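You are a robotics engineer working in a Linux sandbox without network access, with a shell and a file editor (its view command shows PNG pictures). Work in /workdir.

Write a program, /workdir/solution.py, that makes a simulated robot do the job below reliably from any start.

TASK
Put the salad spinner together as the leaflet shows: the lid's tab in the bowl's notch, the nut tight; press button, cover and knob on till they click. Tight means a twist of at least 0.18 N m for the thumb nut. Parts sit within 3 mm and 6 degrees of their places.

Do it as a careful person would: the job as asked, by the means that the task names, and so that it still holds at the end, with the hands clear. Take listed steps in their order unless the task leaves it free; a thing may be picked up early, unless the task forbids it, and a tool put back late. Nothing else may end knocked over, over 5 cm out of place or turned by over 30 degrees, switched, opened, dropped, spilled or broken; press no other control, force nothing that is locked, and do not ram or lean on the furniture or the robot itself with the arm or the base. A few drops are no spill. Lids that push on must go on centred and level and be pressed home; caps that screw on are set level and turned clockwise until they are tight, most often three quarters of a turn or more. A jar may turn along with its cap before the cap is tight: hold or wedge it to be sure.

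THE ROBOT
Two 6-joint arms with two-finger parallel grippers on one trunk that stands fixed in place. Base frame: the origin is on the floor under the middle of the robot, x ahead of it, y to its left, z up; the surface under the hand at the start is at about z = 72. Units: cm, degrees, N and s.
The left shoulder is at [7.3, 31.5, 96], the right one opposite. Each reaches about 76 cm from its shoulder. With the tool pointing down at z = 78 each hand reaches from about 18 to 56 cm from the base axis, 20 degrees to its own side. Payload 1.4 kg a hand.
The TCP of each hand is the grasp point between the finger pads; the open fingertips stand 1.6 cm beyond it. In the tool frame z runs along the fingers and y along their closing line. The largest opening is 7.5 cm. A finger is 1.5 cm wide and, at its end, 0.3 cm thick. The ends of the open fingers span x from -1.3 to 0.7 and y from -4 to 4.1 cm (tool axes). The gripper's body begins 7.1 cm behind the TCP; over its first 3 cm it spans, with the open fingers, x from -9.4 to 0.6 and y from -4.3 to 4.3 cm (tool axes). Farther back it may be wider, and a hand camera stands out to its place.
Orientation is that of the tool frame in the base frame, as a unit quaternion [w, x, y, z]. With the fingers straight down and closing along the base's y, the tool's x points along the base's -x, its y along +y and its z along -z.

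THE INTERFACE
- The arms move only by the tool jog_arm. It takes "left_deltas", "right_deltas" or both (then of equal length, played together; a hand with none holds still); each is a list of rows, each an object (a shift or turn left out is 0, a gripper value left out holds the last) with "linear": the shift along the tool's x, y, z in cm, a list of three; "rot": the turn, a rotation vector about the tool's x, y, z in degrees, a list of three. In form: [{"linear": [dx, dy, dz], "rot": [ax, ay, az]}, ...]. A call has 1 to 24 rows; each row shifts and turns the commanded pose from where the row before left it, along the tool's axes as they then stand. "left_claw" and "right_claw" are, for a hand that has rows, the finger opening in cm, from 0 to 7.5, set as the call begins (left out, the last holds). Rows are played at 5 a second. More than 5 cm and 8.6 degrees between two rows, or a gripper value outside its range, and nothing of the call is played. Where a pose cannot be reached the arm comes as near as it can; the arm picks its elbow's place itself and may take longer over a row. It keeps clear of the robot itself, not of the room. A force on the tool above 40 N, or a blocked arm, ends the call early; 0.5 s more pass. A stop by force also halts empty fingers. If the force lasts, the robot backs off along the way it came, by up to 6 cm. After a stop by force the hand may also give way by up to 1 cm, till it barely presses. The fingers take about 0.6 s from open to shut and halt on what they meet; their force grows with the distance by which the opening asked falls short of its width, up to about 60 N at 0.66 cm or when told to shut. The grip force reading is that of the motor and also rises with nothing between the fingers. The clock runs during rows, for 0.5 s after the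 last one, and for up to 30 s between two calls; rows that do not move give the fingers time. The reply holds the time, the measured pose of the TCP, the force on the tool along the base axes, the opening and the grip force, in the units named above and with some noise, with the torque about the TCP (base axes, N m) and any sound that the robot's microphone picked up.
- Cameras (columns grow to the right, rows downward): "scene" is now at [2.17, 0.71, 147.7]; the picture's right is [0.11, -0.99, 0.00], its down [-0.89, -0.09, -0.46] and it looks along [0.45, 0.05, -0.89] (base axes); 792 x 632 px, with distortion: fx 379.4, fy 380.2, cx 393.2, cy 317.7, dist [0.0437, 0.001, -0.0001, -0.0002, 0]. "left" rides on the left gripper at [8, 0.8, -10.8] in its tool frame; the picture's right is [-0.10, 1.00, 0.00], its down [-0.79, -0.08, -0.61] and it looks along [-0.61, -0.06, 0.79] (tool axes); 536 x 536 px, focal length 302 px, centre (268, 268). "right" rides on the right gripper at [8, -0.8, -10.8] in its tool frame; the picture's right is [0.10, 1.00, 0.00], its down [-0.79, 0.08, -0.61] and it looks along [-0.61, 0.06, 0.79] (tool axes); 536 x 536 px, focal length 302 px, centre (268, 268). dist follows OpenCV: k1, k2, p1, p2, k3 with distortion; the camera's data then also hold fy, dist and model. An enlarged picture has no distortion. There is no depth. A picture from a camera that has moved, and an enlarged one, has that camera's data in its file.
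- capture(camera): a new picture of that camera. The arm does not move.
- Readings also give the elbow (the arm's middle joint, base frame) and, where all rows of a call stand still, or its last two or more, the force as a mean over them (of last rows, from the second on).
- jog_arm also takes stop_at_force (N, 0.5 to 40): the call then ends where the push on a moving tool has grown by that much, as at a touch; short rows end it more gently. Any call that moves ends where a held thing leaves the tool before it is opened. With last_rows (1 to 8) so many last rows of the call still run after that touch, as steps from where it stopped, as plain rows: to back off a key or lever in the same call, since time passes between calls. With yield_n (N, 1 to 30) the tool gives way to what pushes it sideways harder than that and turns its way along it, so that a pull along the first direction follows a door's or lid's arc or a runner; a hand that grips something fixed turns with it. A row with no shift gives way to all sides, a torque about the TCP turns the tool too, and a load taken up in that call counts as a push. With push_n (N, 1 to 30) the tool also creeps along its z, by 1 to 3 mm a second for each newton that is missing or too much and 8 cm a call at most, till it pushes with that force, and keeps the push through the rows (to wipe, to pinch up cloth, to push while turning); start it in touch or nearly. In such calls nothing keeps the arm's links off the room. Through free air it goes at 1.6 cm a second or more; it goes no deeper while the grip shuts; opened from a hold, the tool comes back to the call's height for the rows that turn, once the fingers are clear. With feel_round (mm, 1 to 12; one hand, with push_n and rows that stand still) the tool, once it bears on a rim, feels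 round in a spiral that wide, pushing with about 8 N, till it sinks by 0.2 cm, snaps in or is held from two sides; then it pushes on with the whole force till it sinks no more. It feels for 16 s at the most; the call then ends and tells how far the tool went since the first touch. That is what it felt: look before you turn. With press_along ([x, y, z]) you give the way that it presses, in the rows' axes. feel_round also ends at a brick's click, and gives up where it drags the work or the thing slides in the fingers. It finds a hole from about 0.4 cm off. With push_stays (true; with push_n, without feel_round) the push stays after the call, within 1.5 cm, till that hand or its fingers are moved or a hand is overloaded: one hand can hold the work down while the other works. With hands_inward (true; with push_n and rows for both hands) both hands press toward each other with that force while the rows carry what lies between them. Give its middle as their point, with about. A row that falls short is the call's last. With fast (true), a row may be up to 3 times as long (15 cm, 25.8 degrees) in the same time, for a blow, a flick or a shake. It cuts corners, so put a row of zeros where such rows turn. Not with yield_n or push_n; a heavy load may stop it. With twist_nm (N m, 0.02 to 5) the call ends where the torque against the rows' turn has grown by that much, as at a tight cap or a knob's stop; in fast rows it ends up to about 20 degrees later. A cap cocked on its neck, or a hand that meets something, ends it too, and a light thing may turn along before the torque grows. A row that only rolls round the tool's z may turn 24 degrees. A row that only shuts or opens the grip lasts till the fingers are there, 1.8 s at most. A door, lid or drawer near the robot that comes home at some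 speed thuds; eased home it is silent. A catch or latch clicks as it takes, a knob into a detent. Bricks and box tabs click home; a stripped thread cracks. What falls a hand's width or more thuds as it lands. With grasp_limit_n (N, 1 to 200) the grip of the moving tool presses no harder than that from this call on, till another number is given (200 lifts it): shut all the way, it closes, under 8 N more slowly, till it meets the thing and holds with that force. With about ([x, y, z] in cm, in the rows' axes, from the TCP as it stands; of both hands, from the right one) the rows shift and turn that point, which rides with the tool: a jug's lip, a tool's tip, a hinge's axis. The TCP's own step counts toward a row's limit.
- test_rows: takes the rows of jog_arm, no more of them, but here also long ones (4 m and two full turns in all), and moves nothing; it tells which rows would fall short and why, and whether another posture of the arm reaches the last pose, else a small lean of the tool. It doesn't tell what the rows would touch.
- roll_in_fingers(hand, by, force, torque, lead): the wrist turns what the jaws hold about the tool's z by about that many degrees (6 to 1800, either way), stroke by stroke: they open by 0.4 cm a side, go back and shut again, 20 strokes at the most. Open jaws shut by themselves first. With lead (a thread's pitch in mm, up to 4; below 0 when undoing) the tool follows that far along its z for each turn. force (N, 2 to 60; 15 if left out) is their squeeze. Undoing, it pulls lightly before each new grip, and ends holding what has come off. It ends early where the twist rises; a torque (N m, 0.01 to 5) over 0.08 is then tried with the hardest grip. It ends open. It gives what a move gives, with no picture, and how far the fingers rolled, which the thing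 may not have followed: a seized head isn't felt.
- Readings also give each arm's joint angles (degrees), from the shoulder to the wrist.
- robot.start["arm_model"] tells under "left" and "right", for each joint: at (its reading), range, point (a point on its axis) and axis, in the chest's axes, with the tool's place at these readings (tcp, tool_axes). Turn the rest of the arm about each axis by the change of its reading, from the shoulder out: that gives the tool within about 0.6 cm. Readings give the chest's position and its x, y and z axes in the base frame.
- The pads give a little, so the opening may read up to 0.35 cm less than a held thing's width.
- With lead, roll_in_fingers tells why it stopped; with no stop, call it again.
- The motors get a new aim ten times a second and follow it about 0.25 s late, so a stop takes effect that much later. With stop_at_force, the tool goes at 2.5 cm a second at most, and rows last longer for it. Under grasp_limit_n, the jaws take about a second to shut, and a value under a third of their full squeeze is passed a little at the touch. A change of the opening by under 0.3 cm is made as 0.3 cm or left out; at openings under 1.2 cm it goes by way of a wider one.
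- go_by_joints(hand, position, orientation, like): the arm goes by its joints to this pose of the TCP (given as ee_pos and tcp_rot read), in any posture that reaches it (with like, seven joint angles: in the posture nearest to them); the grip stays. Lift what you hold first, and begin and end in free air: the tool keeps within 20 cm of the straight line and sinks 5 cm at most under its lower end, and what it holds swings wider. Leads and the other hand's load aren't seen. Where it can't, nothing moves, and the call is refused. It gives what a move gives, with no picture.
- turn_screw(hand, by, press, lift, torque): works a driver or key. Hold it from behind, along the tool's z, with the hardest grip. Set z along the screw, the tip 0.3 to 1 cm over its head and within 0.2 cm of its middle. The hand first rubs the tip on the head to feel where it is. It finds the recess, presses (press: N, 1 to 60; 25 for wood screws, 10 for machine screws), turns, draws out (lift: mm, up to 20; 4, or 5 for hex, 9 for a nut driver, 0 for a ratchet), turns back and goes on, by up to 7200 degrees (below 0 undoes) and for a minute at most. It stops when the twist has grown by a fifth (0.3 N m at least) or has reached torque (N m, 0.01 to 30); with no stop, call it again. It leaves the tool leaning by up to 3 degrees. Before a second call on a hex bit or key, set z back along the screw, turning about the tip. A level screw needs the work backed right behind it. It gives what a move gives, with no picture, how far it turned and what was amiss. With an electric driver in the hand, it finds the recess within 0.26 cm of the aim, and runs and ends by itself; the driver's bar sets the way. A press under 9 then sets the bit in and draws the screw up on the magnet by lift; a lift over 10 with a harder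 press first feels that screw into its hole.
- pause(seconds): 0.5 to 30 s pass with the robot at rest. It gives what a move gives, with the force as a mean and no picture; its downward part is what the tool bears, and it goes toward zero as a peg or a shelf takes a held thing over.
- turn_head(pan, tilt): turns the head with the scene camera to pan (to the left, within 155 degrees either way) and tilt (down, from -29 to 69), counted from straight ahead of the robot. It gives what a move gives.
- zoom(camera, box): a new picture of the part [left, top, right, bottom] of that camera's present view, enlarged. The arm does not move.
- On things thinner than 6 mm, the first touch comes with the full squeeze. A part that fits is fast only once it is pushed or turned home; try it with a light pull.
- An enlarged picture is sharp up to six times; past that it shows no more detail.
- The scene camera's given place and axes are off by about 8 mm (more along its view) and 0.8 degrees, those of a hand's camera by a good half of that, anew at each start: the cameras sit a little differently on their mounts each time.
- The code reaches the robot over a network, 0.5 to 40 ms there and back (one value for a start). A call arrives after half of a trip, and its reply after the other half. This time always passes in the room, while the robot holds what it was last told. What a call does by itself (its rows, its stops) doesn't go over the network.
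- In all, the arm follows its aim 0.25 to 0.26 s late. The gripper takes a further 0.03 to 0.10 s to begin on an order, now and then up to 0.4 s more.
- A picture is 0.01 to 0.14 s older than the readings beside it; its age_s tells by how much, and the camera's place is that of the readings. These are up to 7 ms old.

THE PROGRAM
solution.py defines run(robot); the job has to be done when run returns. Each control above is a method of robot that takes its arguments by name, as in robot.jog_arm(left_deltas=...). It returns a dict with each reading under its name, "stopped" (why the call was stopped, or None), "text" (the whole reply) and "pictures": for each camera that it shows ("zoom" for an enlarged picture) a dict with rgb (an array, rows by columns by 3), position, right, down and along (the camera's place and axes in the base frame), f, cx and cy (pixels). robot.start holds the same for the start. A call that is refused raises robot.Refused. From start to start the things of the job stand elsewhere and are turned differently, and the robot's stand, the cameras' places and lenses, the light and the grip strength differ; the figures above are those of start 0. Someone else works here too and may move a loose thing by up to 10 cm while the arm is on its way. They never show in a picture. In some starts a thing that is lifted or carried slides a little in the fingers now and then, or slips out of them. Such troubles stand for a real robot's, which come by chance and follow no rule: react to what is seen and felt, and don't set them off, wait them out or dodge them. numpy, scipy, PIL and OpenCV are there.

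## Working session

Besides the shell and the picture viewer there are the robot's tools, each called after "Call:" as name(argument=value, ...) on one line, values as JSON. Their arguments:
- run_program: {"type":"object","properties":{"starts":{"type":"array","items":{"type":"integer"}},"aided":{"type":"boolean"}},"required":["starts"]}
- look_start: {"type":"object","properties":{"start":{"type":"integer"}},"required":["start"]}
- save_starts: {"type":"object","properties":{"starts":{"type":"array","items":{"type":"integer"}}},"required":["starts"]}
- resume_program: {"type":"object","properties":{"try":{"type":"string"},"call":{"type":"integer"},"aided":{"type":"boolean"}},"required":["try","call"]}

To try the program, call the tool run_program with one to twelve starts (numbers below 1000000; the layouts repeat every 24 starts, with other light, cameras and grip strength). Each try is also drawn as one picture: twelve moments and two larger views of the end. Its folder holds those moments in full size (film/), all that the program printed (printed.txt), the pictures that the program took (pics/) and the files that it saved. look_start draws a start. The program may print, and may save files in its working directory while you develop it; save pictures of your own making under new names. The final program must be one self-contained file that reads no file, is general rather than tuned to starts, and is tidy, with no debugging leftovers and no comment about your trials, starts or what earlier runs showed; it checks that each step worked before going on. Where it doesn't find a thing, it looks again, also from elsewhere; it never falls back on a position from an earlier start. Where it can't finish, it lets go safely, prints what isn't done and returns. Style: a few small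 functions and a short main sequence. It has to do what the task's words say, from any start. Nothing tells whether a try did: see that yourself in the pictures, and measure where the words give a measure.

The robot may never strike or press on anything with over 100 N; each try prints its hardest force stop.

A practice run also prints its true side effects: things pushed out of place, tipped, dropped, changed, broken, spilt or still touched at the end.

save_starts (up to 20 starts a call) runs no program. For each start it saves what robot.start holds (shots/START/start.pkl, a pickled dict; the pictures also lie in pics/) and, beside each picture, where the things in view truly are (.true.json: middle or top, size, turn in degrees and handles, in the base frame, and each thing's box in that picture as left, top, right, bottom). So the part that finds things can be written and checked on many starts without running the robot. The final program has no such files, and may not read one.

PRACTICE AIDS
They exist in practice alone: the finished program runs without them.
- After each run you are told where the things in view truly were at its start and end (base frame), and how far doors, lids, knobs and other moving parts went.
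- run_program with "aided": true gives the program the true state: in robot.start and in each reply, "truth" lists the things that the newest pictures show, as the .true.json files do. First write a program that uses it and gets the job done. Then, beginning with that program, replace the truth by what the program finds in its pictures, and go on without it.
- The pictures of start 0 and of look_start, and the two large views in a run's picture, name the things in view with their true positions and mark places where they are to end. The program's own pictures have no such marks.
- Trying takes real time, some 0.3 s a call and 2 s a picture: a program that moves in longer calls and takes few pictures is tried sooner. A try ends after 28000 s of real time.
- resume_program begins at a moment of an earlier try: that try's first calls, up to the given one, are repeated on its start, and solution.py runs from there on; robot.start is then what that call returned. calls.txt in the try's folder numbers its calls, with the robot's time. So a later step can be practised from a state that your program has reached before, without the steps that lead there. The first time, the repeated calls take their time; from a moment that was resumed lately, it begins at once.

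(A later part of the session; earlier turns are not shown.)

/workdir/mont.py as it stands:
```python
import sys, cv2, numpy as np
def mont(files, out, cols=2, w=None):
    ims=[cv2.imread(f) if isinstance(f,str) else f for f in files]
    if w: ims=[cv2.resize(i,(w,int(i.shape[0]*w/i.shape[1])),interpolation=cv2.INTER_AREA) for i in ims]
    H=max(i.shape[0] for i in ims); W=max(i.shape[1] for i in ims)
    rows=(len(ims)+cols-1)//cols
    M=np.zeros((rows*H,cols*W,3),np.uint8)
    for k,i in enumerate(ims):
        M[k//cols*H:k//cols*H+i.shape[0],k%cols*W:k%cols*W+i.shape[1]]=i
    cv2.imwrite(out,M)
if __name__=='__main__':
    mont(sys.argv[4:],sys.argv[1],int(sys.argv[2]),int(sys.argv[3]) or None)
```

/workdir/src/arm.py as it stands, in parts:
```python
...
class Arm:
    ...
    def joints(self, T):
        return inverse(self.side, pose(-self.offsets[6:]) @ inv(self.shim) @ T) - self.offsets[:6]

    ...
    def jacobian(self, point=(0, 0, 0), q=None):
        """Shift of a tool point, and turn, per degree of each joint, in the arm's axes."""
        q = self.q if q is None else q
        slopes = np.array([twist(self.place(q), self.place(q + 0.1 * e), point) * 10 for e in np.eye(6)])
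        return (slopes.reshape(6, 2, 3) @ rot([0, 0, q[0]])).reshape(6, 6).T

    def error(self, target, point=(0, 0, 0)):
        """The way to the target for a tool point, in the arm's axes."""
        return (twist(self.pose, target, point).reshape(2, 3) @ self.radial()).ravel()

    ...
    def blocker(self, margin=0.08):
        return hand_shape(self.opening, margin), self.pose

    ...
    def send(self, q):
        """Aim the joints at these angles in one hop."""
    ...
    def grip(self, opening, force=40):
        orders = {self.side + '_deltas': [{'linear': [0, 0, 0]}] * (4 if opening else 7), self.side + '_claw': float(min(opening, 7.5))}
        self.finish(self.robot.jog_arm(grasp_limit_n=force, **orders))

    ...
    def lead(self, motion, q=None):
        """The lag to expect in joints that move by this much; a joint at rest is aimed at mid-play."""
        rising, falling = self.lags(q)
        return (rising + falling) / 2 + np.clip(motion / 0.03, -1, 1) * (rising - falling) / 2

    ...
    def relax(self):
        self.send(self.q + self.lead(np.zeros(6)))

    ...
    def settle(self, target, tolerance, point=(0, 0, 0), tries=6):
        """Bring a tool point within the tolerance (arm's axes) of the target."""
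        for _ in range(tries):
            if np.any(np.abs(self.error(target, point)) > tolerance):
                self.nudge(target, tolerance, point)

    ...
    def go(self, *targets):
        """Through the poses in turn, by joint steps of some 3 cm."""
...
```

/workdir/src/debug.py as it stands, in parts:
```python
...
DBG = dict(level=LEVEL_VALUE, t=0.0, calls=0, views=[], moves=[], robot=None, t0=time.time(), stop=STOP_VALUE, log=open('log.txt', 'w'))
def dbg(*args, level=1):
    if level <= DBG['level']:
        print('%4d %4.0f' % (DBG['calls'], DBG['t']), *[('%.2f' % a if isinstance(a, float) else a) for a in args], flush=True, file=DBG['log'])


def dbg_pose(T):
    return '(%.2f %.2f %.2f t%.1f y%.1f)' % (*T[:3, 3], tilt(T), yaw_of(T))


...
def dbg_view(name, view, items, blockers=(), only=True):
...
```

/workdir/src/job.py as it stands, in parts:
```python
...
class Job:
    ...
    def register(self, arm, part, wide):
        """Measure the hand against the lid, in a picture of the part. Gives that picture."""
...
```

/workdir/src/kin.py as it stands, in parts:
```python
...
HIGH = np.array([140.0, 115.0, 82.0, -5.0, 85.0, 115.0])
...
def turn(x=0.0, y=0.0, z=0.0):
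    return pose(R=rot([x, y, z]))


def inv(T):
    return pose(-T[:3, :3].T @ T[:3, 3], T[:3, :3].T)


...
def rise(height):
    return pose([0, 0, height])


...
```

```bash
cd /workdir && cat src/kin.py src/vis.py src/survey.py
```

```text
import functools

import cv2
import numpy as np
from scipy.spatial.transform import Rotation

UP = np.array([0.0, 0.0, 1.0])
SIDE = {'left': 1.0, 'right': -1.0}
LOW = np.array([-140.0, -85.0, -72.0, -175.0, -85.0, -115.0])
HIGH = np.array([140.0, 115.0, 82.0, -5.0, 85.0, 115.0])
STEADY = np.array([-140.0, -85.0, -50.0, -175.0, -85.0, -115.0])
FLIP = np.diag([-1.0, 1.0, -1.0])


def unit(v):
    v = np.asarray(v, float)
    return v / np.maximum(np.linalg.norm(v, axis=-1, keepdims=True), 1e-12)


def rot(degrees):
    """Rotation matrix of a rotation vector in degrees."""
    return cv2.Rodrigues(np.radians(np.asarray(degrees, float)))[0]


def rotvec(R):
    return np.degrees(Rotation.from_matrix(R[:3, :3]).as_rotvec())


def pose(p=(0, 0, 0), R=None):
    T = np.eye(4)
    T[:3, 3] = p
    if R is not None:
        T[:3, :3] = R
    return T


def turn(x=0.0, y=0.0, z=0.0):
    return pose(R=rot([x, y, z]))


def inv(T):
    return pose(-T[:3, :3].T @ T[:3, 3], T[:3, :3].T)


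def apply(T, points):
    return np.asarray(points, float) @ T[:3, :3].T + T[:3, 3]


def wrap(angle, period=360.0):
    return (angle + period / 2) % period - period / 2


def forward(side, q):
    """Tool pose for the joint angles (yaw, shoulder, elbow, pitch, swing, roll)."""
    T = pose([6, 30 * SIDE[side], 96]) @ turn(z=q[0]) @ pose([2, 0, 0]) @ turn(y=q[1])
    T = T @ pose([0, 0, 26.4]) @ turn(y=q[2]) @ pose([24.5, 0, 6]) @ turn(y=q[3])
    return T @ pose([0, 0, -7.4]) @ turn(x=q[4]) @ turn(z=q[5]) @ pose([-4.4, 0, -16.63], FLIP)


def inverse(side, T):
    """Joint angles for a tool pose, or for many; beyond reach the elbow comes out past its limit."""
    R = T[..., :3, :3] @ FLIP
    x, y, z = np.moveaxis(T[..., :3, 3] + R @ [4.4, 0, 16.63] - [6, 30 * SIDE[side], 96], -1, 0)
    yaw = np.arctan2(y, x)
    c, s = np.cos(yaw)[..., None], np.sin(yaw)[..., None]
    ahead, across = c * R[..., 0, :] + s * R[..., 1, :], c * R[..., 1, :] - s * R[..., 0, :]
    pitch = np.arctan2(ahead[..., 2], R[..., 2, 2])
    swing, roll = np.arcsin(np.clip(-across[..., 2], -1, 1)), np.arctan2(across[..., 0], across[..., 1])
    r, h = np.hypot(x, y) - 2 + 7.4 * np.sin(pitch), z + 7.4 * np.cos(pitch)
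    fore = np.hypot(24.5, 6)
    bend = np.arccos(np.clip((r * r + h * h - 26.4 ** 2 - fore ** 2) / (2 * 26.4 * fore), -1, 1))
    shoulder = np.arctan2(r, h) - np.arctan2(fore * np.sin(bend), 26.4 + fore * np.cos(bend))
    elbow = bend - np.arctan2(24.5, 6)
    return np.degrees(np.stack([yaw, shoulder, elbow, pitch - shoulder - elbow, swing, roll], -1))


def hand_pose(p, heading, lean):
    """Tool pose whose fingers lean from straight down toward the heading."""
    return pose(p, rot([0, 0, heading]) @ rot([0, -lean, 0]) @ FLIP)


def rise(height):
    return pose([0, 0, height])


def twist(A, B, point=(0, 0, 0)):
    """Shift of a point, and turn, in base axes, that take pose A to pose B."""
    return np.r_[apply(B, point) - apply(A, point), rotvec(B[:3, :3] @ A[:3, :3].T)]


def tilt(T):
    return np.degrees(np.arccos(np.clip(T[2, 2], -1, 1)))


def yaw_of(T):
    return np.degrees(np.arctan2(T[1, 0] - T[0, 1], T[0, 0] + T[1, 1]))


def first(item):
    return item[0]


# ---------------------------------------------------------------- shapes and edge fitting

class Shape:
    """Solids given as lofts (rings x points x 3, bottom up, anticlockwise), with their edges.

    A loft that ends on its first ring is a hoop; any other is capped."""

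    def __init__(self, *lofts):
        self.lofts = lofts
        ends, normals, triangles = [], [], []
        for loft in lofts:
            hoop = np.allclose(loft[0], loft[-1])
            caps = loft[[-2, 1]] if hoop else loft[[0, -1]] * 0 + loft[[0, -1]].mean(1, keepdims=True)
            a = np.concatenate([caps[:1], loft, caps[1:]])
            b = np.roll(a, -1, axis=1)
            n = unit(np.cross(b[1:] - a[:-1], a[1:] - b[:-1]))
            ends += [np.stack([a[1:-1], b[1:-1]], 2), np.stack([a[1:-2], a[2:-1]], 2)]
            normals += [np.stack([n[:-1], n[1:]], 2), np.stack([np.roll(n, 1, axis=1), n], 2)[1:-1]]
            triangles += [np.stack([a[1:-1], b[1:-1], b[2:]], 2), np.stack([a[:-2], b[1:-1], a[1:-1]], 2)]
        self.ends = np.concatenate([e.reshape(-1, 2, 3) for e in ends])
        self.normals = np.concatenate([n.reshape(-1, 2, 3) for n in normals])
        self.triangles = np.concatenate([t.reshape(-1, 3, 3) for t in triangles])
        self.sharp = (self.normals[:, 0] * self.normals[:, 1]).sum(1) < 0.82
        self.points = np.concatenate([loft.reshape(-1, 3) for loft in lofts])
        self.middle = (self.points.min(0) + self.points.max(0)) / 2
        self.radius = np.linalg.norm(self.points - self.middle, axis=1).max()


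def loft(*rings, at=(0, 0)):
    """Rings are pairs of a flat outline and its height."""
    return np.array([np.c_[np.add(outline, at), np.full(len(outline), z)] for outline, z in rings])


def circle(radius, n=40):
    a = np.arange(n) * 2 * np.pi / n
    return np.reshape(radius, (-1, 1)) * np.c_[np.cos(a), np.sin(a)]


def lathe(*profile, at=(0, 0), n=40):
    return loft(*[(circle(r, n), z) for r, z in profile], at=at)


def hoop(inner, outer, bottom, top, at=(0, 0), n=72):
    return lathe((inner, bottom), (outer, bottom), (outer, top), (inner, top), (inner, bottom), at=at, n=n)


def prism(outline, bottom, top, at=(0, 0)):
    return loft((outline, bottom), (outline, top), at=at)


def oblong(length, width, corner=0.0):
    signs = np.array([[1, 1], [-1, 1], [-1, -1], [1, -1]])
    centres = signs * [length / 2 - corner, width / 2 - corner]
    if not corner:
        return centres
    arcs = circle(corner, 24)
    return np.concatenate([c + np.roll(arcs, -6 * k, axis=0)[:7] for k, c in enumerate(centres)])


def cog(teeth, flank, phase=0.0):
    """Outline of a gear; the flank lists (radius, half width) from root to tip."""
    half = [(r, np.arcsin(w / r)) for r, w in flank]
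    tooth = np.array([(r, -a) for r, a in half] + half[::-1])
    a = (np.arange(teeth)[:, None] * 2 * np.pi / teeth + tooth[:, 1] + np.radians(phase)).ravel()
    return np.tile(tooth[:, 0], teeth)[:, None] * np.c_[np.cos(a), np.sin(a)]


class View:
    """A picture without distortion, and the pose of its camera."""

    def __init__(self, picture, camera=None):
        self.rgb = np.ascontiguousarray(picture['rgb'])
        self.f, self.centre = picture['f'], np.array([picture['cx'], picture['cy']]) - 0.5
        self.size = np.array(self.rgb.shape[1::-1])
        self.camera = camera_pose(picture) if camera is None else camera
        self.eye = self.camera[:3, 3]
        self.smooth = cv2.GaussianBlur(self.rgb.astype(np.float32), (0, 0), 0.8)

    def moved(self, T):
        self.camera = T @ self.camera
        self.eye = self.camera[:3, 3]
        return self

    def project(self, points):
        p = (points - self.eye) @ self.camera[:3, :3]
        depth = np.maximum(p[..., 2], 0.5)
        return p[..., :2] / depth[..., None] * self.f + self.centre, depth

    def ray(self, pixel):
        return unit(self.camera[:3, :3] @ np.r_[(pixel - self.centre) / self.f, 1])

    def at_height(self, pixel, z):
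        ray = self.ray(pixel)
        return self.eye + ray * (z - self.eye[2]) / min(ray[2], -0.02)

    def sample(self, pixels):
        xy = pixels.astype(np.float32)
        return cv2.remap(self.smooth, xy[..., 0], xy[..., 1], cv2.INTER_LINEAR, borderMode=cv2.BORDER_REPLICATE)


def camera_pose(picture):
    axes = np.array([picture['right'], picture['down'], picture['along']], float).T
    return pose(picture['position'], Rotation.from_matrix(axes).as_matrix())


def cross2(a, b):
    return a[..., 0] * b[..., 1] - a[..., 1] * b[..., 0]


def hidden(view, points, triangles):
    """Which points lie behind any of the triangles."""
    uv, depth = view.project(points)
    corners, depths = view.project(triangles)
    area = cross2(corners[:, 1] - corners[:, 0], corners[:, 2] - corners[:, 0])
    corners, depths, area = corners[area < -1e-6], depths[area < -1e-6], area[area < -1e-6]
    low, high = corners.min(1), corners.max(1)
    u, v = uv[:, :1], uv[:, 1:]
    i, j = np.nonzero((u >= low[:, 0]) & (u <= high[:, 0]) & (v >= low[:, 1]) & (v <= high[:, 1]))
    d = corners[j] - uv[i, None]
    share = cross2(d[:, [1, 2, 0]], d[:, [2, 0, 1]]) / area[j, None]
    covered = (share >= 0).all(1) & ((share / depths[j]).sum(1) * (depth[i] - 0.02) > 1)
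    return np.bincount(i[covered], minlength=len(points)) > 0


def outline(view, shape, T, blockers=(), count=700):
    """Points of the shape's creases and contours that the view shows, and their directions."""
    eye = apply(inv(T), view.eye)
    facing = (shape.normals * (eye - shape.ends[:, :1])).sum(2) > 0
    edges = np.nonzero((facing[:, 0] != facing[:, 1]) | (shape.sharp & facing.any(1)))[0]
    uv = view.project(apply(T, shape.ends[edges]))[0]
    near = ((uv.max(1) > 0) & (uv.min(1) < view.size)).all(1)
    length = np.minimum(np.linalg.norm(uv[:, 1] - uv[:, 0], axis=1), 400) * near + 1e-9
    total = np.cumsum(length)
    steps = np.arange(0.5, count) * total[-1] / count
    k = np.searchsorted(total, steps)
    edges, share = edges[k], (total[k] - steps) / length[k]
    along = shape.ends[edges, 1] - shape.ends[edges, 0]
    points = shape.ends[edges, 0] + along * share[:, None]
    lifted = apply(T, points + 0.012 * unit(shape.normals[edges].sum(1)))
    uv = view.project(lifted)[0]
    seen = ((uv > 3) & (uv < view.size - 4)).all(1)
    for body, place in [*blockers, (shape, T)]:
        seen[seen] = ~hidden(view, lifted[seen], apply(place, body.triangles))
    return points[seen], unit(along[seen])


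def edge_offsets(view, points, along, reach):
    """For each point: the edge's normal in the picture, the way to the likeliest edge, its clarity."""
    uv = view.project(points)[0]
    tangent = unit(view.project(points + 0.01 * along)[0] - uv)
    normal = tangent[:, ::-1] * [1, -1]
    step = max(0.7, reach / 10)
    way = np.arange(-int(2.5 * reach / step) - 3, int(2.5 * reach / step) + 4) * step
    line = uv[:, None] + way[:, None] * normal[:, None]
    sides = [view.sample(line + k * (1.5 + step) * tangent[:, None]) for k in (-1, 0, 1)]
    colour = sum(sides) / 3
    rise = np.linalg.norm(colour[:, 2:] - colour[:, :-2], axis=2) / (2 * step) ** 0.6
    slant = np.linalg.norm(sides[2] - sides[0], axis=2)[:, 2:-2] / (2 * step) ** 0.6
    before, peak, after = rise[:, :-2], rise[:, 1:-1], rise[:, 2:]
    contrast = np.maximum(peak - 0.4 * slant, 0) / (1.2 + 0.012 * colour[:, 2:-2].mean(2))
    clarity = contrast ** 2 / (contrast ** 2 + 1) * ((peak > before) & (peak >= after))
    way = way[2:-2] + 0.5 * step * (after - before) / np.maximum(2 * peak - before - after, 1e-6)
    best = np.argmax(clarity * np.exp(-0.5 * (way / reach) ** 2), axis=1)
    rows = np.arange(len(uv))
    return normal, np.where(clarity[rows, best] > 0, way[rows, best], 0), clarity[rows, best]


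def pixel_slopes(view, points, normal, pivot):
    """How far the points move along their normals for a shift, and a turn about the pivot."""
    p = (points - view.eye) @ view.camera[:3, :3]
    g = np.c_[normal, -(normal * p[:, :2]).sum(1) / p[:, 2]] * (view.f / p[:, 2:]) @ view.camera[:3, :3].T
    return np.c_[g, np.cross(points - pivot, g) * np.radians(1)]


def nudged(T, step, pivot):
    return pose(pivot + step[:3], rot(step[3:])) @ pose(-pivot) @ T


def fit(view, shape, T, blockers=(), reach=(12, 6, 3, 1.5), doubt=(1.0, 10.0), count=700):
    """Draw the pose onto the picture's edges. Gives the share of edges that match, and the pose.

    The doubt (cm and degrees, or one for each base axis) tells how far the first pose may be off."""
    stiffness = np.repeat(1 / np.square(doubt), 6 // len(doubt))
    gone, score = np.zeros(6), 0.0
    for span in reach:
        local, along = outline(view, shape, T, blockers, count)
        if len(local) < 12:
            return 0.0, T
        for _ in range(3):
            points, pivot = apply(T, local), apply(T, shape.middle)
            normal, way, clarity = edge_offsets(view, points, along @ T[:3, :3].T, span)
            slopes, step = pixel_slopes(view, points, normal, pivot), np.zeros(6)
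            for scale in (span, 0.6 * span, 0.35 * span):
                weight = clarity / (1 + ((way - slopes @ step) / scale) ** 2) ** 2 / (2 * span) ** 2
                step = np.linalg.solve(slopes.T @ (slopes * weight[:, None]) + np.diag(stiffness),
                                       slopes.T @ (weight * way) - stiffness * gone)
            T, gone = nudged(T, step, pivot), gone + step
        score = np.mean(clarity * np.exp(-0.5 * ((way - slopes @ step) / (0.6 * span)) ** 2))
    return float(score), T


def edge_maps(view, shrink, liking=None):
    """Clarity of edges in a shrunken picture, one spread map for each of eight directions."""
    small = cv2.resize(view.smooth, None, fx=1 / shrink, fy=1 / shrink, interpolation=cv2.INTER_AREA)
    gx, gy = cv2.Sobel(small, -1, 1, 0) / 4, cv2.Sobel(small, -1, 0, 1) / 4
    xx, yy, xy = (gx * gx).sum(2), (gy * gy).sum(2), (gx * gy).sum(2)
    clarity = (xx + yy) / (xx + yy + (3 + 0.08 * small.mean(2)) ** 2)
    if liking is not None:
        clarity *= cv2.dilate(cv2.resize(liking.astype(np.float32), small.shape[1::-1]), np.ones((3, 3)))
    angle = np.arctan2(2 * xy, xx - yy)
    maps = [clarity * np.maximum(np.cos(angle - k * np.pi / 4), 0) ** 2 for k in range(8)]
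    return np.array([cv2.GaussianBlur(cv2.dilate(m.astype(np.float32), np.ones((3, 3))), (0, 0), 1.0) for m in maps])


def search(view, shape, guesses, slack, liking=None, blockers=(), keep=5, doubt=(1.5, 15.0)):
    """Slide each guess up to slack (cm) across the picture, and fit the best. Gives (score, pose), best first."""
    depth = view.project(apply(guesses[0], shape.middle))[1]
    shrink = max(1.5, shape.radius * view.f / depth / 30)
    span = int(slack * view.f / depth / shrink) + 1
    maps = np.pad(edge_maps(view, shrink, liking), ((0, 0), (span, span + 2), (span, span + 2)))
    windows = np.lib.stride_tricks.sliding_window_view(maps, (2 * span + 1, 2 * span + 1), axis=(1, 2))
    found = []
    for T in guesses:
        local, along = outline(view, shape, T, blockers, 160)
        if len(local) < 10:
            continue
        points = apply(T, local)
        uv = view.project(points)[0]
        way = view.project(points + 0.01 * along @ T[:3, :3].T)[0] - uv
        direction = np.round(np.arctan2(way[:, 0], -way[:, 1]) * 8 / np.pi).astype(int) % 8
        u, v = (uv / shrink).astype(int).T
        scores = windows[direction, v, u].mean(0)
        down, right = np.array(np.unravel_index(scores.argmax(), scores.shape)) - span
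        found.append((scores.max(), pose(view.camera[:3, :2] @ [right, down] * shrink * depth / view.f) @ T))
    found.sort(key=first, reverse=True)
    reach = np.geomspace(2.5 * shrink, 1.8, 4)
    fits = [fit(view, shape, T, blockers, reach, doubt, 350) for _, T in found[:keep]]
    return sorted(fits, key=first, reverse=True)


# ---------------------------------------------------------------- finding the parts

def likeness(view, colour):
    """Which pixels of the view have this colour."""
    hsv = cv2.cvtColor(view.smooth / 255, cv2.COLOR_RGB2HSV) * [0.5, 255, 1]
    hsv[..., 0] = (hsv[..., 0] + 20) % 180 - 20
    hsv[..., 2] /= np.median(hsv[..., 2])
    low, high = np.transpose(COLOURS[colour])
    return ((hsv > low) & (hsv < high)).all(2)


def silhouette(view, shape, T):
    mask = np.zeros(view.rgb.shape[:2], np.uint8)
    for corners in np.clip(view.project(apply(T, shape.triangles))[0], -3000, 3000).round().astype(np.int32):
        cv2.fillConvexPoly(mask, corners, 1)
    return mask


def blobs(view, part, known):
    """Places on the table with a patch of the part's colour and size, likeliest first."""
    if part.name == 'bowl':
        guesses = [pose([x, y, TABLE]) for x in (40, 52, 64) for y in range(-48, 49, 12)]
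        fits = search(view, part.shape, guesses, 7, keep=8, doubt=(1.0, 0.5))
        return [view.at_height(view.project(apply(T, part.shape.middle))[0], TABLE + part.shape.middle[2]) for _, T in fits]
    if part.colour == 'white':
        mask = view.smooth.min(2) / np.median(view.smooth.max(2))
    else:
        mask = likeness(view, part.colour).astype(np.float32)
    for other in known:
        if other.colour == part.colour:
            mask[cv2.dilate(silhouette(view, other.shape, other.pose), np.ones((5, 5))) > 0] = np.median(mask)
    core, around, height = part.blob
    x, y = np.mgrid[15:90:0.3, -78:78:0.3]
    grid = np.dstack([x, y, np.full_like(x, TABLE + height)])
    uv = view.project(grid)[0].astype(np.float32)
    plan = cv2.GaussianBlur(cv2.remap(mask, uv[..., 0], uv[..., 1], cv2.INTER_LINEAR), (0, 0), core / 0.6)
    ring = [np.roll(plan, shift, (0, 1)) for shift in circle(around / 0.3, 12).round().astype(int)]
    response = (plan - np.sort(ring, axis=0)[-3]) * (x > 23) * (x < (78 if part.big else 71))
    peaks = (response >= cv2.dilate(response, np.ones((int(around * 4) | 1,) * 2))) & (response > 0.08)
    return grid[peaks][np.argsort(-response[peaks])]


def resting(part, attitude, x, y, floor):
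    """The part's pose, so turned, with its middle over (x, y) and its lowest point on the floor."""
    points, middle = apply(attitude, part.shape.points), apply(attitude, part.shape.middle)
    return pose([x - middle[0], y - middle[1], floor - points[:, 2].min()]) @ attitude


def overlap(view, part, T, liking, blockers):
    """How well the part's colour fills its silhouette and ends with it; 1 where colour tells nothing."""
    if part.big or part.colour == 'white':
        return 1.0
    inside = silhouette(view, part.shape, T)
    width = int(0.25 * view.f / view.project(T[:3, 3])[1]) + 2
    around = cv2.dilate(inside, np.ones((2 * width + 1,) * 2)) > 0
    for body, place in blockers:
        if body not in SHAPES.values():
            around &= silhouette(view, body, place) == 0
    inside, liking = (inside > 0) & around, liking & around
    return min(1.0, 0.25 + (inside & liking).sum() / max(1, (inside | liking).sum()))


def polish(view, shape, T, blockers, doubt):
    """Fit afresh from poses close by, since edges that lie close together are easily mistaken."""
    best = fit(view, shape, T, blockers, (3, 1.8), doubt)
    for _ in range(3):
        score, T = best
        pivot = apply(T, shape.middle)
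        depth = view.project(pivot)[1]
        size = min(0.03 * shape.radius + 0.04, 8 * depth / view.f)
        axes = np.array([*view.camera[:3, :2].T, unit(pivot - view.eye) * min(depth / shape.radius, 3 * doubt[0] / size)])
        for shift in np.r_[axes, -axes, 2 * axes[2:], -2 * axes[2:]] * size:
            best = max(best, fit(view, shape, pose(shift) @ T, blockers, (4, 2.5, 1.8), doubt, 400), key=first)
        if best[0] < score + 0.02:
            break
    return best


def match(view, part, guesses, slack, doubt, blockers=(), twins=True):
    """The best fit near any of the guesses, as (score, pose); edges and colour both count."""
    liking = None if part.big else likeness(view, part.colour)
    fits = search(view, part.shape, guesses, slack, liking, blockers, 5 if part.big else 10, doubt)
    if not fits:
        return 0.0, guesses[0]
    T = max(fits, key=lambda item: item[0] * overlap(view, part, item[1], liking, blockers) * part.odds(item[1]))[1]
    if part.name == 'bowl':
        T = mark_turn(view, T)
    score, T = polish(view, part.shape, T, blockers, doubt)
    if twins and part.name in TWINS:
        twins = [T @ turn(z=a) for a in TWINS[part.name]]
        score, T = max((fit(view, part.shape, P, blockers, (6, 3, 1.8), doubt, 1500) for P in twins), key=first)
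    return score * overlap(view, part, T, liking, blockers), T


def mark_turn(view, T):
    """Turn the bowl's pose so that its mark lies on the green triangle under the notch."""
    green = cv2.GaussianBlur(likeness(view, 'green').astype(np.float32), (0, 0), 3)
    poses = [T @ turn(z=a) for a in range(0, 360, 2)]
    probes = [[0, -9.4, 8.4], [-1.5, -9.2, 7.6], [1.5, -9.2, 7.6], [0, -9.4, 9.6]]
    uv = view.project(np.array([apply(P, probes) for P in poses]))[0].astype(np.float32)
    seen = cv2.remap(green, uv[..., 0], uv[..., 1], cv2.INTER_LINEAR)
    return poses[np.argmax(seen[:, 0] - seen[:, 1:].max(1))]


def locate(view, part, spot, floors, doubt):
    """Fit the part, however it lies on one of the floors, to the patch of colour at the spot."""
    pixel, guesses = view.project(spot)[0], []
    for floor in floors:
        for attitude in part.attitudes():
            level = apply(resting(part, attitude, 0, 0, floor), part.shape.middle)[2]
            guesses.append(resting(part, attitude, *view.at_height(pixel, level)[:2], floor))
    return match(view, part, guesses, min(4.0, 0.8 + 0.7 * part.shape.radius), doubt)
```

```bash
cd /workdir && cat src/debug.py build.py lg.sh show.py; cat src/exp_a.py; ls runs | tail -20
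```

```text
import pickle, time, base64, os, traceback
np.set_printoptions(precision=2, suppress=True, linewidth=220)
DBG = dict(level=LEVEL_VALUE, t=0.0, calls=0, views=[], moves=[], robot=None, t0=time.time(), stop=STOP_VALUE, log=open('log.txt', 'w'))


def dbg(*args, level=1):
    if level <= DBG['level']:
        print('%4d %4.0f' % (DBG['calls'], DBG['t']), *[('%.2f' % a if isinstance(a, float) else a) for a in args], flush=True, file=DBG['log'])


def dbg_pose(T):
    return '(%.2f %.2f %.2f t%.1f y%.1f)' % (*T[:3, 3], tilt(T), yaw_of(T))


def dbg_reply(arm, reply):
    DBG['moves'].append(dict(call=DBG['calls'], side=arm.side, aim=inverse(arm.side, arm.aim), q=arm.q, load=arm.load and arm.load.name,
                             **{k[len(arm.side) + 1:]: v for k, v in reply.items() if k.startswith(arm.side + '_')}))


def dbg_view(name, view, items, blockers=(), only=True):
    if not only:
        return
    small = view.rgb[:, :, ::-1].copy()
    for n, (sh, T) in enumerate(items):
        P, _ = outline(view, sh, T, [x for m, x in enumerate(items) if m != n] + list(blockers), 350)
        for u in view.project(apply(T, P))[0]:
            cv2.circle(small, (int(u[0] * 16), int(u[1] * 16)), 12, [(255, 0, 0), (255, 0, 255), (255, 255, 0), (0, 0, 255)][n % 4], -1, cv2.LINE_AA, 4)
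    text = '%d %s' % (DBG['calls'], name)
    cv2.putText(small, text, (3, 18), 0, 0.6, (0, 0, 0), 3); cv2.putText(small, text, (3, 18), 0, 0.6, (255, 255, 255), 1)
    cv2.imwrite('v%04d_%s.jpg' % (DBG['calls'], name.split(':')[0].replace(' ', '_')), small, [1, 80])
    names = {id(s): n for n, s in SHAPES.items()}
    DBG['views'].append(dict(call=DBG['calls'], name=name, camera=view.camera, f=view.f, centre=view.centre, items=[(names.get(id(s)), T) for s, T in items],
                             blockers=[(names.get(id(s)), T) for s, T in blockers], arms=[(a.pose, a.opening, a.q) for a in DBG['job'].arms]))


def dbg_truth(name=None):
    r = DBG['robot'].last
    for t in r.get('truth', []):
        if name and name in t['name']:
            dbg('   TRUTH', t['name'], t['centre'], t.get('tilt'), t.get('yaw'))


class DbgRobot:
    def __init__(self, robot, start=None):
        self._r, self.start, self.Refused, self.last = robot, start or robot.start, robot.Refused, robot.start

    def __getattr__(self, name):
        f = getattr(self._r, name)

        def call(**kw):
            DBG['calls'] += 1
            r = self.last = f(**kw)
            DBG['t'] = r.get('t', DBG['t'])
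            known = ('t:', 'left_', 'right_', 'chest', 'head pan', 'truth')
            extra = [l[:200] for l in r['text'].splitlines() if l.strip() and not l.startswith(known) and not any(w in l for w in ('joints allow', 'stops so far', 'of its own'))]
            if extra:
                dbg('   REPLY', name, extra)
            return r
        return call


def dbg_checkpoint(job, name, move=None):
    start = dict(DBG['robot'].start)
    start['pictures'] = {k: {**v, 'rgb': v['rgb'].shape} for k, v in start['pictures'].items()}
    start.pop('truth', None); start.pop('arm_model', None); start['text'] = ''
    simple = lambda o: {k: v for k, v in vars(o).items() if k not in ('robot', 'camera', 'reply') and isinstance(v, (np.ndarray, float, int, bool, str, type(None)))}
    state = dict(start=start, calls=DBG['calls'], head=(job.head.pose, job.head.camera.f, job.head.camera.centre, job.head.camera.size), arms=[simple(a) for a in job.arms],
                 parts={n: dict(pose=p.pose, placed=p.placed) for n, p in job.parts.items()}, name=name,
                 move=move and (move.arm.load.name, move.arm.side, move.grip, move.width, move.goal, move.start, move.home))
    pickle.dump(state, open('ck_%s.pkl' % name.replace(' ', '_'), 'wb'))
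    dbg('== checkpoint', name, 'real %.0f' % (time.time() - DBG['t0']))
    if name.replace(' ', '_') == DBG['stop']:
        raise KeyboardInterrupt


def dbg_begin(job):
    DBG['job'] = job


def dbg_main(run_job):
    def run(robot):
        try:
            if RESUME_VALUE:
                state = pickle.loads(base64.b64decode(RESUME_VALUE))
                start = state['start']
                start['pictures'] = {k: {**v, 'rgb': np.zeros(v['rgb'], np.uint8)} for k, v in start['pictures'].items()}
                r = DBG['robot'] = DbgRobot(robot, start)
                DBG['calls'] = state['calls']
                job = Job(r)
                job.head = Head.__new__(Head)
                job.head.camera = Camera(r, 'scene', start['pictures']['scene'])
                job.head.pose, job.head.camera.f, job.head.camera.centre, job.head.camera.size = state['head']
                for a, s in zip(job.arms, state['arms']):
                    vars(a).update(s)
                for n, s in state['parts'].items():
                    vars(job.parts[n]).update(s)
                DBG['job'] = job
                job.bowl.placed = True
                job.move = None
                if state.get('move'):
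                    n, side, grip, width, goal, start, home = state['move']
                    arm = job.arms[side == 'right']
                    arm.load, job.move = job.parts[n], Move(0, arm, grip, width, start, goal, home)
                    if 'experiment' not in globals():
                        job.put(arm.load, job.move) if home else job.lay(arm.load, arm, goal)
                        job.park(arm)
                        dbg_checkpoint(job, n)
                (experiment if 'experiment' in globals() else Job.assemble)(job)
            else:
                DBG['robot'] = DbgRobot(robot)
                run_job(DBG['robot'])
        except KeyboardInterrupt:
            print('stopped early')
        except Exception:
            print(traceback.format_exc()[-300:]); dbg(traceback.format_exc())
        finally:
            pickle.dump(DBG['views'], open('views.pkl', 'wb'))
            pickle.dump(DBG['moves'], open('moves.pkl', 'wb'))
            print('real time %.0f s, cpu %.0f s, calls %d' % (time.time() - DBG['t0'], time.process_time(), DBG['calls']))
    return run


run = dbg_main(run)
"""python build.py [final] [level=N] [stop=NAME] [resume=RUN/ck_x.pkl] [exp=FILE]"""
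import sys,re,base64,pickle,glob
opt=dict(a.split('=') if '=' in a else (a,1) for a in sys.argv[1:])
text=''.join(open(f'/workdir/src/{k}.py').read() for k in ('kin','vis','models','parts','survey','arm','plan','job'))
if 'final' in opt:
    text=''.join(l for l in text.splitlines(True) if not re.match(r'\s*dbg(_\w+)?\(',l))
    assert 'dbg' not in text
else:
    res=None
    if 'resume' in opt:
        run,name=opt['resume'].split('/'); f=glob.glob(f'/workdir/runs/{run}*/ck_{name}.pkl')[0]; raw=open(f,'rb').read(); res=base64.b64encode(raw).decode()
        print('resume try',f.split('/')[-2],'call',pickle.loads(raw)['calls'])
    if 'exp' in opt: text+='\n\n'+open(f'/workdir/src/{opt["exp"]}.py').read()
    text+='\n\nRESUME_VALUE = %r\n'%res+open('/workdir/src/debug.py').read().replace('LEVEL_VALUE',str(opt.get('level',1))).replace('STOP_VALUE',repr(opt.get('stop')))
compile(text,'solution','exec'); open('/workdir/solution.py','w').write(text)
#!/bin/bash
# lg.sh RUN [from] [to] : condensed log
awk -v a=${2:-0} -v b=${3:-99999} '$1>=a && $1<=b' /workdir/runs/$1*/log.txt | grep -v "  step\|  lid \|  held \|    peck\|  watch " | cut -c1-${W:-170}
"""python show.py RUN pattern|from-to [cols] [size]: montage of annotated views"""
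import sys,glob,cv2,re
from mont import mont
run=glob.glob(f'/workdir/runs/{sys.argv[1]}*')[0]; fs=[]
for pat in sys.argv[2].split(','):
    m=re.fullmatch(r'(\d+)(?:-(\d+))?',pat)
    fs+=[f for f in sorted(glob.glob(run+'/v*.jpg')) if (int(m[1])<=int(f.split('/')[-1][1:5])<=int(m[2] or m[1]) if m else pat in f.split('/')[-1])]
cols=int(sys.argv[3]) if len(sys.argv)>3 else 4; size=int(sys.argv[4]) if len(sys.argv)>4 else 400
n=cols*(1600//size) if len(sys.argv)<6 else int(sys.argv[5])
if len(fs)>n: fs=[fs[round(i*(len(fs)-1)/(n-1))] for i in range(n)]
ims=[cv2.imread(f) for f in fs]; ims=[cv2.resize(i,None,fx=size/i.shape[1],fy=size/i.shape[1],interpolation=cv2.INTER_AREA) for i in ims]
ims=[cv2.copyMakeBorder(i,0,size-i.shape[0],0,0,0) for i in ims]
mont(ims,'/workdir/v/a.png',cols); print(len(fs))
def experiment(job):
    move = job.move; arm = move.arm; part = arm.load
    job.let_go(arm, 1.0); part.pose = move.goal; job.inspect(part, move); job.park(arm)
    dbg_checkpoint(job, 'crank')
    job.parts['nut'].drop = 0.4
    job.assemble()
013_start1
014_start1
015_start1
016_start1
017_start1
018_start1
019_start1
020_start1
021_start1
022_start1
023_start1
024_start1
025_start1
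026_start1
027_start1
028_start1
029_start1
030_start1
031_start1
032_start1
```

```bash
cd /workdir
python build.py resume=032/held_nut stop=down_nut level=2
```

```text
resume try 032_start1 call 603
```

Call:
resume_program(try="032_start1", call=603, aided=true)

```text
start 1: the program ran to its end; ended at 689 s after 18 calls; force stops 0; side effects: sp nut is still touched; picture: runs/033_start1/film.png
truly, at the start (base frame, cm): spinner basket middle [55.0, -19.8, 76.5], turned -90.0 degrees; drive plate middle [61.4, -40.7, 75.2], turned 12.0 degrees; spinner lid middle [56.0, 27.3, 76.0], turned -91.0 degrees; bearing bush middle [40.0, 21.3, 73.5], turned 5.0 degrees; small gear middle [39.4, 28.9, 73.6], turned 3.0 degrees; large gear middle [37.4, 36.5, 74.6], turned 102.0 degrees; crank arm middle [38.7, -26.1, 74.1], turned 97.0 degrees; brake button middle [40.1, 47.1, 74.0], turned 83.0 degrees; gear cover middle [35.4, -2.0, 73.6], turned -58.0 degrees; thumb nut middle [36.6, -39.2, 73.5], turned 119.0 degrees; left drying board middle [51.8, 32.4, 72.4], turned -91.0 degrees; spinner bowl middle [55.0, 3.0, 76.9], turned -90.0 degrees; right drying board middle [50.6, -29.8, 72.4], turned -90.0 degrees
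truly, at the end (base frame, cm): spinner basket middle [54.9, 2.9, 76.6], turned -51.0 degrees; spinner lid middle [54.7, 2.9, 84.4], turned -90.0 degrees; large gear middle [54.9, -0.6, 84.8], turned 93.0 degrees; crank arm middle [54.9, -3.4, 86.8], turned -89.0 degrees; brake button middle [54.9, 8.9, 83.5], turned 21.0 degrees; gear cover middle [54.9, 0.8, 83.8], turned -90.0 degrees; thumb nut middle [54.9, -0.6, 88.1], turned 149.0 degrees; crank knob middle [63.6, 40.3, 74.0], turned -68.0 degrees; spinner bowl middle [54.9, 2.9, 76.9], turned -89.0 degrees; salad spinner leaflet middle [84.4, 7.7, 85.3], turned -91.0 degrees; right drying board middle [50.6, -29.8, 72.4], turned -90.0 degrees; left drying board middle [51.8, 32.4, 72.4], turned -91.0 degrees
stopped early
real time 36 s, cpu 5 s, calls 621
```

```bash
cd /workdir && cat runs/033*/log.txt | cut -c1-200; python show.py 033 600-625 3 530
```

```text
 606  678   lid 0.71 [ 0.13 -0.   -0.12  0.03  0.36 -0.37]
 607  680       step [ 0.    0.    0.   -0.18 -0.47 -0.72] went [ 0.01 -0.05  0.01 -0.42 -0.5  -0.6 ] lag [-0.01 -0.29 -0.11 -1.16 -0.87 -0.93]
 608  681       step [ 0.    0.91  0.   -0.33  0.    0.17] went [-0.05  0.74  0.04 -0.53  0.11  0.09] lag [ 0.05  1.62 -0.14 -1.08 -0.11  0.88]
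 609  681   lid 0.79 [ 0.02  0.01  0.02 -0.02  0.02 -0.02]
 609  681   held 0.81 [ 0.01  0.   -0.01 -0.03  0.36  0.01] opening 2.49
 609  681   align [ 0.02  0.01  0.34  0.08 -0.52  0.22]
 610  682       step [0.   0.37 0.   0.   0.   0.18] went [ 0.02  0.33  0.01 -0.1   0.01  0.1 ] lag [-0.02  1.5  -0.11  0.05  0.    0.89]
 611  682   lid 0.74 [-0.01 -0.   -0.05 -0.05  0.03  0.01]
 611  682   held 0.79 [ 0.01 -0.   -0.   -0.09 -0.06 -0.  ] opening 2.49
 611  682   align [ 0.06  0.01  0.08 -0.05 -0.31  0.31]
 612  683       peck 0.39 lag [-0.05  1.6  -0.11 -0.06  0.12  0.09]
 613  684       peck 0.60 lag [-0.08  1.65 -0.07 -0.05  0.11  0.09]
 614  685       peck 0.62 lag [-0.02  1.94 -0.08 -0.04  0.03  0.09]
 615  685       peck 0.87 lag [-0.03  1.93 -0.09 -1.24  0.13  0.09]
 616  685   lid 0.62 [-0.06 -0.   -0.02  0.08 -0.01 -0.07]
 616  685   held 0.78 [-0.01 -0.   -0.   -0.52  0.85 -0.  ] opening 2.49
 616  685   PECK nut 1.15 to [ 0.13 -0.02  0.74 -0.14  0.29  0.27]
 617  687       step [ 0.    0.37  0.   -0.14  0.    0.  ] went [-0.    0.03 -0.06  0.02 -0.    0.  ] lag [ 0.    1.85 -0.04 -1.44  0.01 -0.01]
 618  687       step [ 0.    0.38  0.   -0.14  0.    0.  ] went [-0.    0.   -0.01 -0.01 -0.   -0.  ] lag [ 0.    1.88 -0.09 -1.41  0.01 -0.01]
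 619  688       step [ 0.    0.38  0.   -0.14  0.    0.  ] went [0. 0. 0. 0. 0. 0.] lag [ 0.    1.88 -0.1  -1.42  0.01 -0.01]
 620  689       step [ 0.    0.38  0.   -0.14  0.    0.  ] went [-0.    0.   -0.01 -0.01 -0.   -0.  ] lag [ 0.    1.88 -0.09 -1.41  0.01 -0.01]
 621  689   lid 0.64 [ 0.03  0.01  0.    0.01  0.02 -0.04]
 621  689   held 0.78 [-0.   -0.   -0.    0.02  0.08 -0.  ] opening 2.49
 621  689   down [ 0.12 -0.02  0.74 -0.1   0.31  0.29]
 621  689 == checkpoint down nut real 36
5
```

View /workdir/v/a.png

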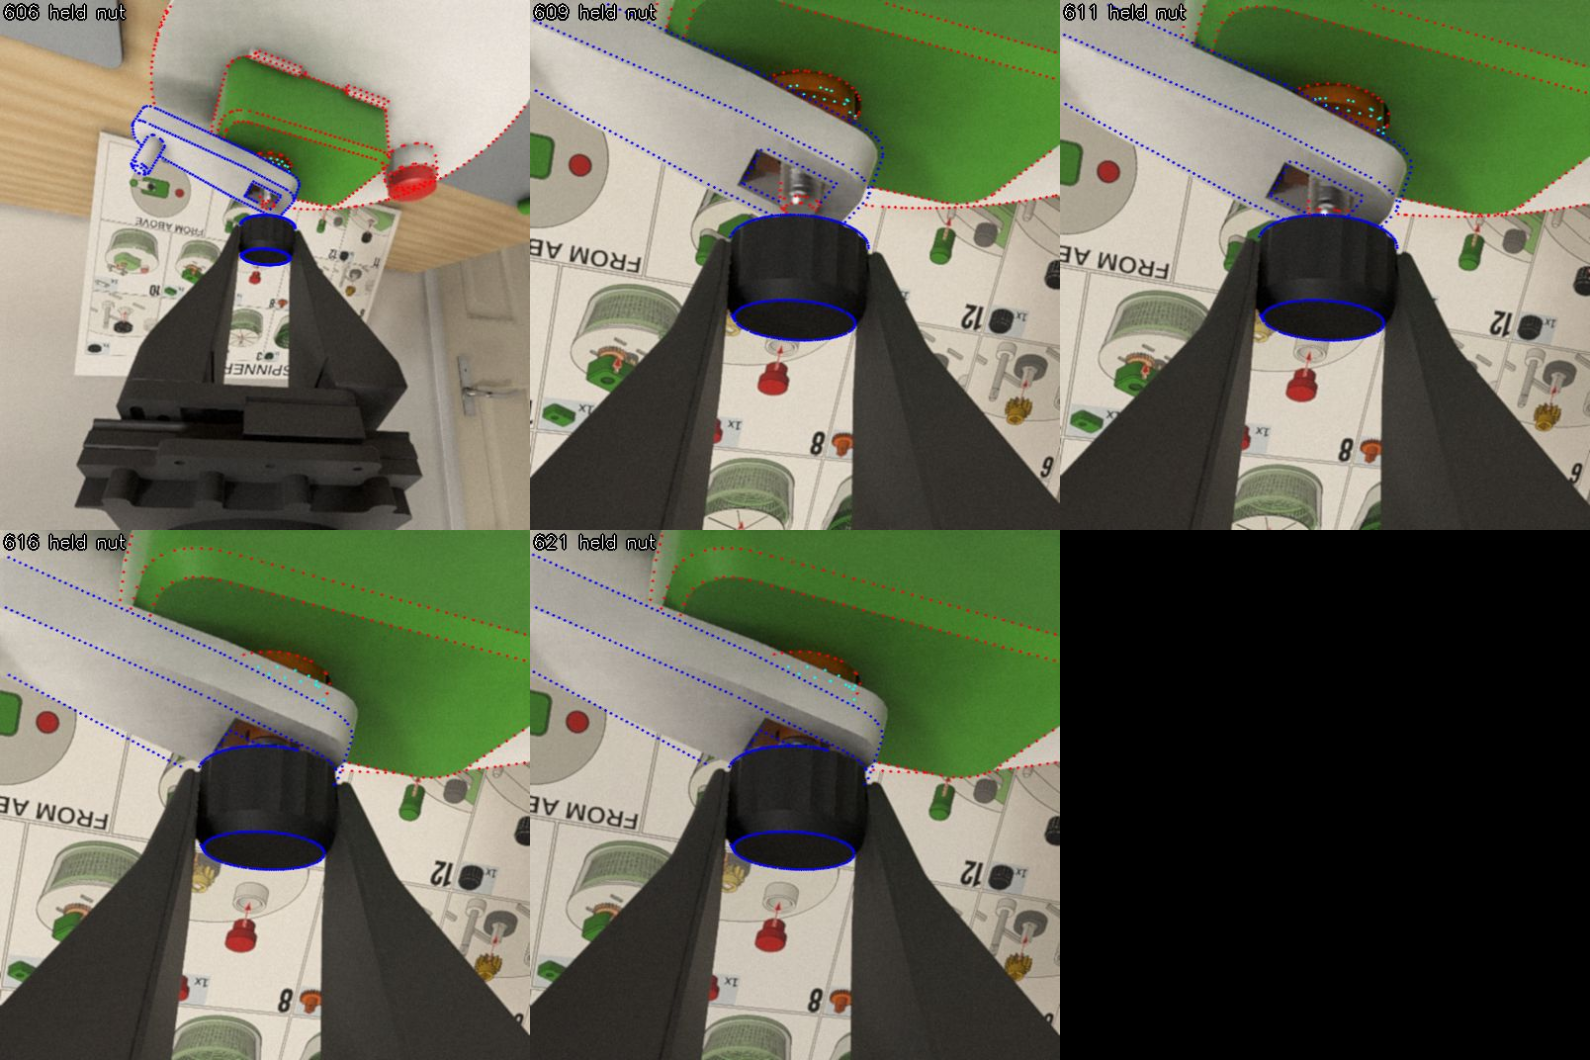

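```bash
cd /workdir && cat > src/exp_a.py <<'EOF'
def tr():
    out = ''
    for t in DBG['robot'].last.get('truth', []):
        if any(k in t['name'] for k in ('nut', 'crank arm', 'bowl')):
            out += ' | %s %s t%s y%s' % (t['name'][-5:], t['centre'], t.get('tilt'), t.get('yaw'))
    return out

def experiment(job):
    move = job.move; arm = move.arm; part = arm.load
    print(arm.q, dbg_pose(arm.pose), [k for k in DBG['robot'].last.get('truth', [{}])[0]])
    point = arm.held[:3, 3]
    def carry(target, force):
        q = arm.joints(target)
        levers = -arm.jacobian(point, q)[2] * np.degrees(0.01)
        arm.send(q + arm.lead(q - arm.q, q) + np.degrees(levers * force / arm.STIFFNESS))
        m = DBG['moves'][-1]
        dbg('   carry', arm.error(target, point), 'F', m['ft_force'], 'M', m['moment'], 'q', arm.q)
    height = (inv(move.goal) @ arm.pose @ arm.held)[2, 3]
    def at(a):
        return move.goal @ rise(height) @ turn(z=a) @ inv(arm.held)
    angles = np.arange(-90, 91, 10)
    ok = [a for a in angles if np.all(arm.joints(at(a)) > np.array([-140, -85, -60, -170, -80, -110])) and np.all(arm.joints(at(a)) < HIGH - 5)]
    dbg('range', ok)
    now = 0
    for k in range(4):
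        for a in range(now - 10, min(ok) - 1, -10):
            carry(at(a), 3)
        now = min(ok)
        job.register(arm, part, False)
        T = inv(move.goal) @ arm.pose @ arm.held
        dbg('STROKE', k, dbg_pose(T), tr())
        height = T[2, 3]
        arm.relax(); arm.grip(3.8)
        arm.go(*[at(a) for a in range(now + 20, max(ok), 20)], at(max(ok)))
        now = max(ok)
        view = job.register(arm, part, False)
        arm.settle(at(now), (0.1, 0.08, 0.1, 2, 2, 2), point, 3)
        dbg_view('back', view, [(part.shape, move.goal @ rise(height))], [arm.blocker()])
        arm.relax(); arm.grip(0, 15)
        dbg('regrip', arm.opening, arm.error(at(now), point), tr())
EOF
python build.py resume=033/down_nut exp=exp_a level=1
```

```text
resume try 033_start1 call 621
```

Call:
resume_program(try="033_start1", call=621, aided=true)

```text
start 1: the program ran to its end; ended at 771 s after 72 calls; force stops 0; side effects: sp crank is still touched; sp nut is still touched; picture: runs/034_start1/film.png
truly, at the start (base frame, cm): spinner basket middle [55.0, -19.8, 76.5], turned -90.0 degrees; drive plate middle [61.4, -40.7, 75.2], turned 12.0 degrees; spinner lid middle [56.0, 27.3, 76.0], turned -91.0 degrees; bearing bush middle [40.0, 21.3, 73.5], turned 5.0 degrees; small gear middle [39.4, 28.9, 73.6], turned 3.0 degrees; large gear middle [37.4, 36.5, 74.6], turned 102.0 degrees; crank arm middle [38.7, -26.1, 74.1], turned 97.0 degrees; brake button middle [40.1, 47.1, 74.0], turned 83.0 degrees; gear cover middle [35.4, -2.0, 73.6], turned -58.0 degrees; thumb nut middle [36.6, -39.2, 73.5], turned 119.0 degrees; left drying board middle [51.8, 32.4, 72.4], turned -91.0 degrees; spinner bowl middle [55.0, 3.0, 76.9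], turned -90.0 degrees; right drying board middle [50.6, -29.8, 72.4], turned -90.0 degrees
truly, at the end (base frame, cm): spinner basket middle [55.0, 2.9, 76.6], turned -51.0 degrees; spinner lid middle [54.8, 2.8, 84.5], turned -90.0 degrees; large gear middle [55.0, -0.7, 84.8], turned 90.0 degrees; crank arm middle [55.0, -3.4, 86.7], turned -91.0 degrees; brake button middle [55.0, 8.8, 83.5], turned 20.0 degrees; gear cover middle [55.0, 0.8, 83.8], turned -90.0 degrees; thumb nut middle [55.0, -0.6, 88.0], turned -148.0 degrees; crank knob middle [63.6, 40.3, 74.0], turned -68.0 degrees; spinner bowl middle [55.0, 2.9, 76.9], turned -89.0 degrees; salad spinner leaflet middle [84.4, 7.7, 85.3], turned -91.0 degrees; right drying board middle [50.6, -29.8, 72.4], turned -90.0 degrees; left drying board middle [51.8, 32.4, 72.4], turned -91.0 degrees
[ 32.25  47.92 -28.81 -53.02  -8.41 -17.9 ] (53.82 -0.77 89.12 t144.6 y15.3) ['name', 'centre', 'size', 'yaw', 'tilt', 'foot_top_z']
real time 104 s, cpu 5 s, calls 693
```

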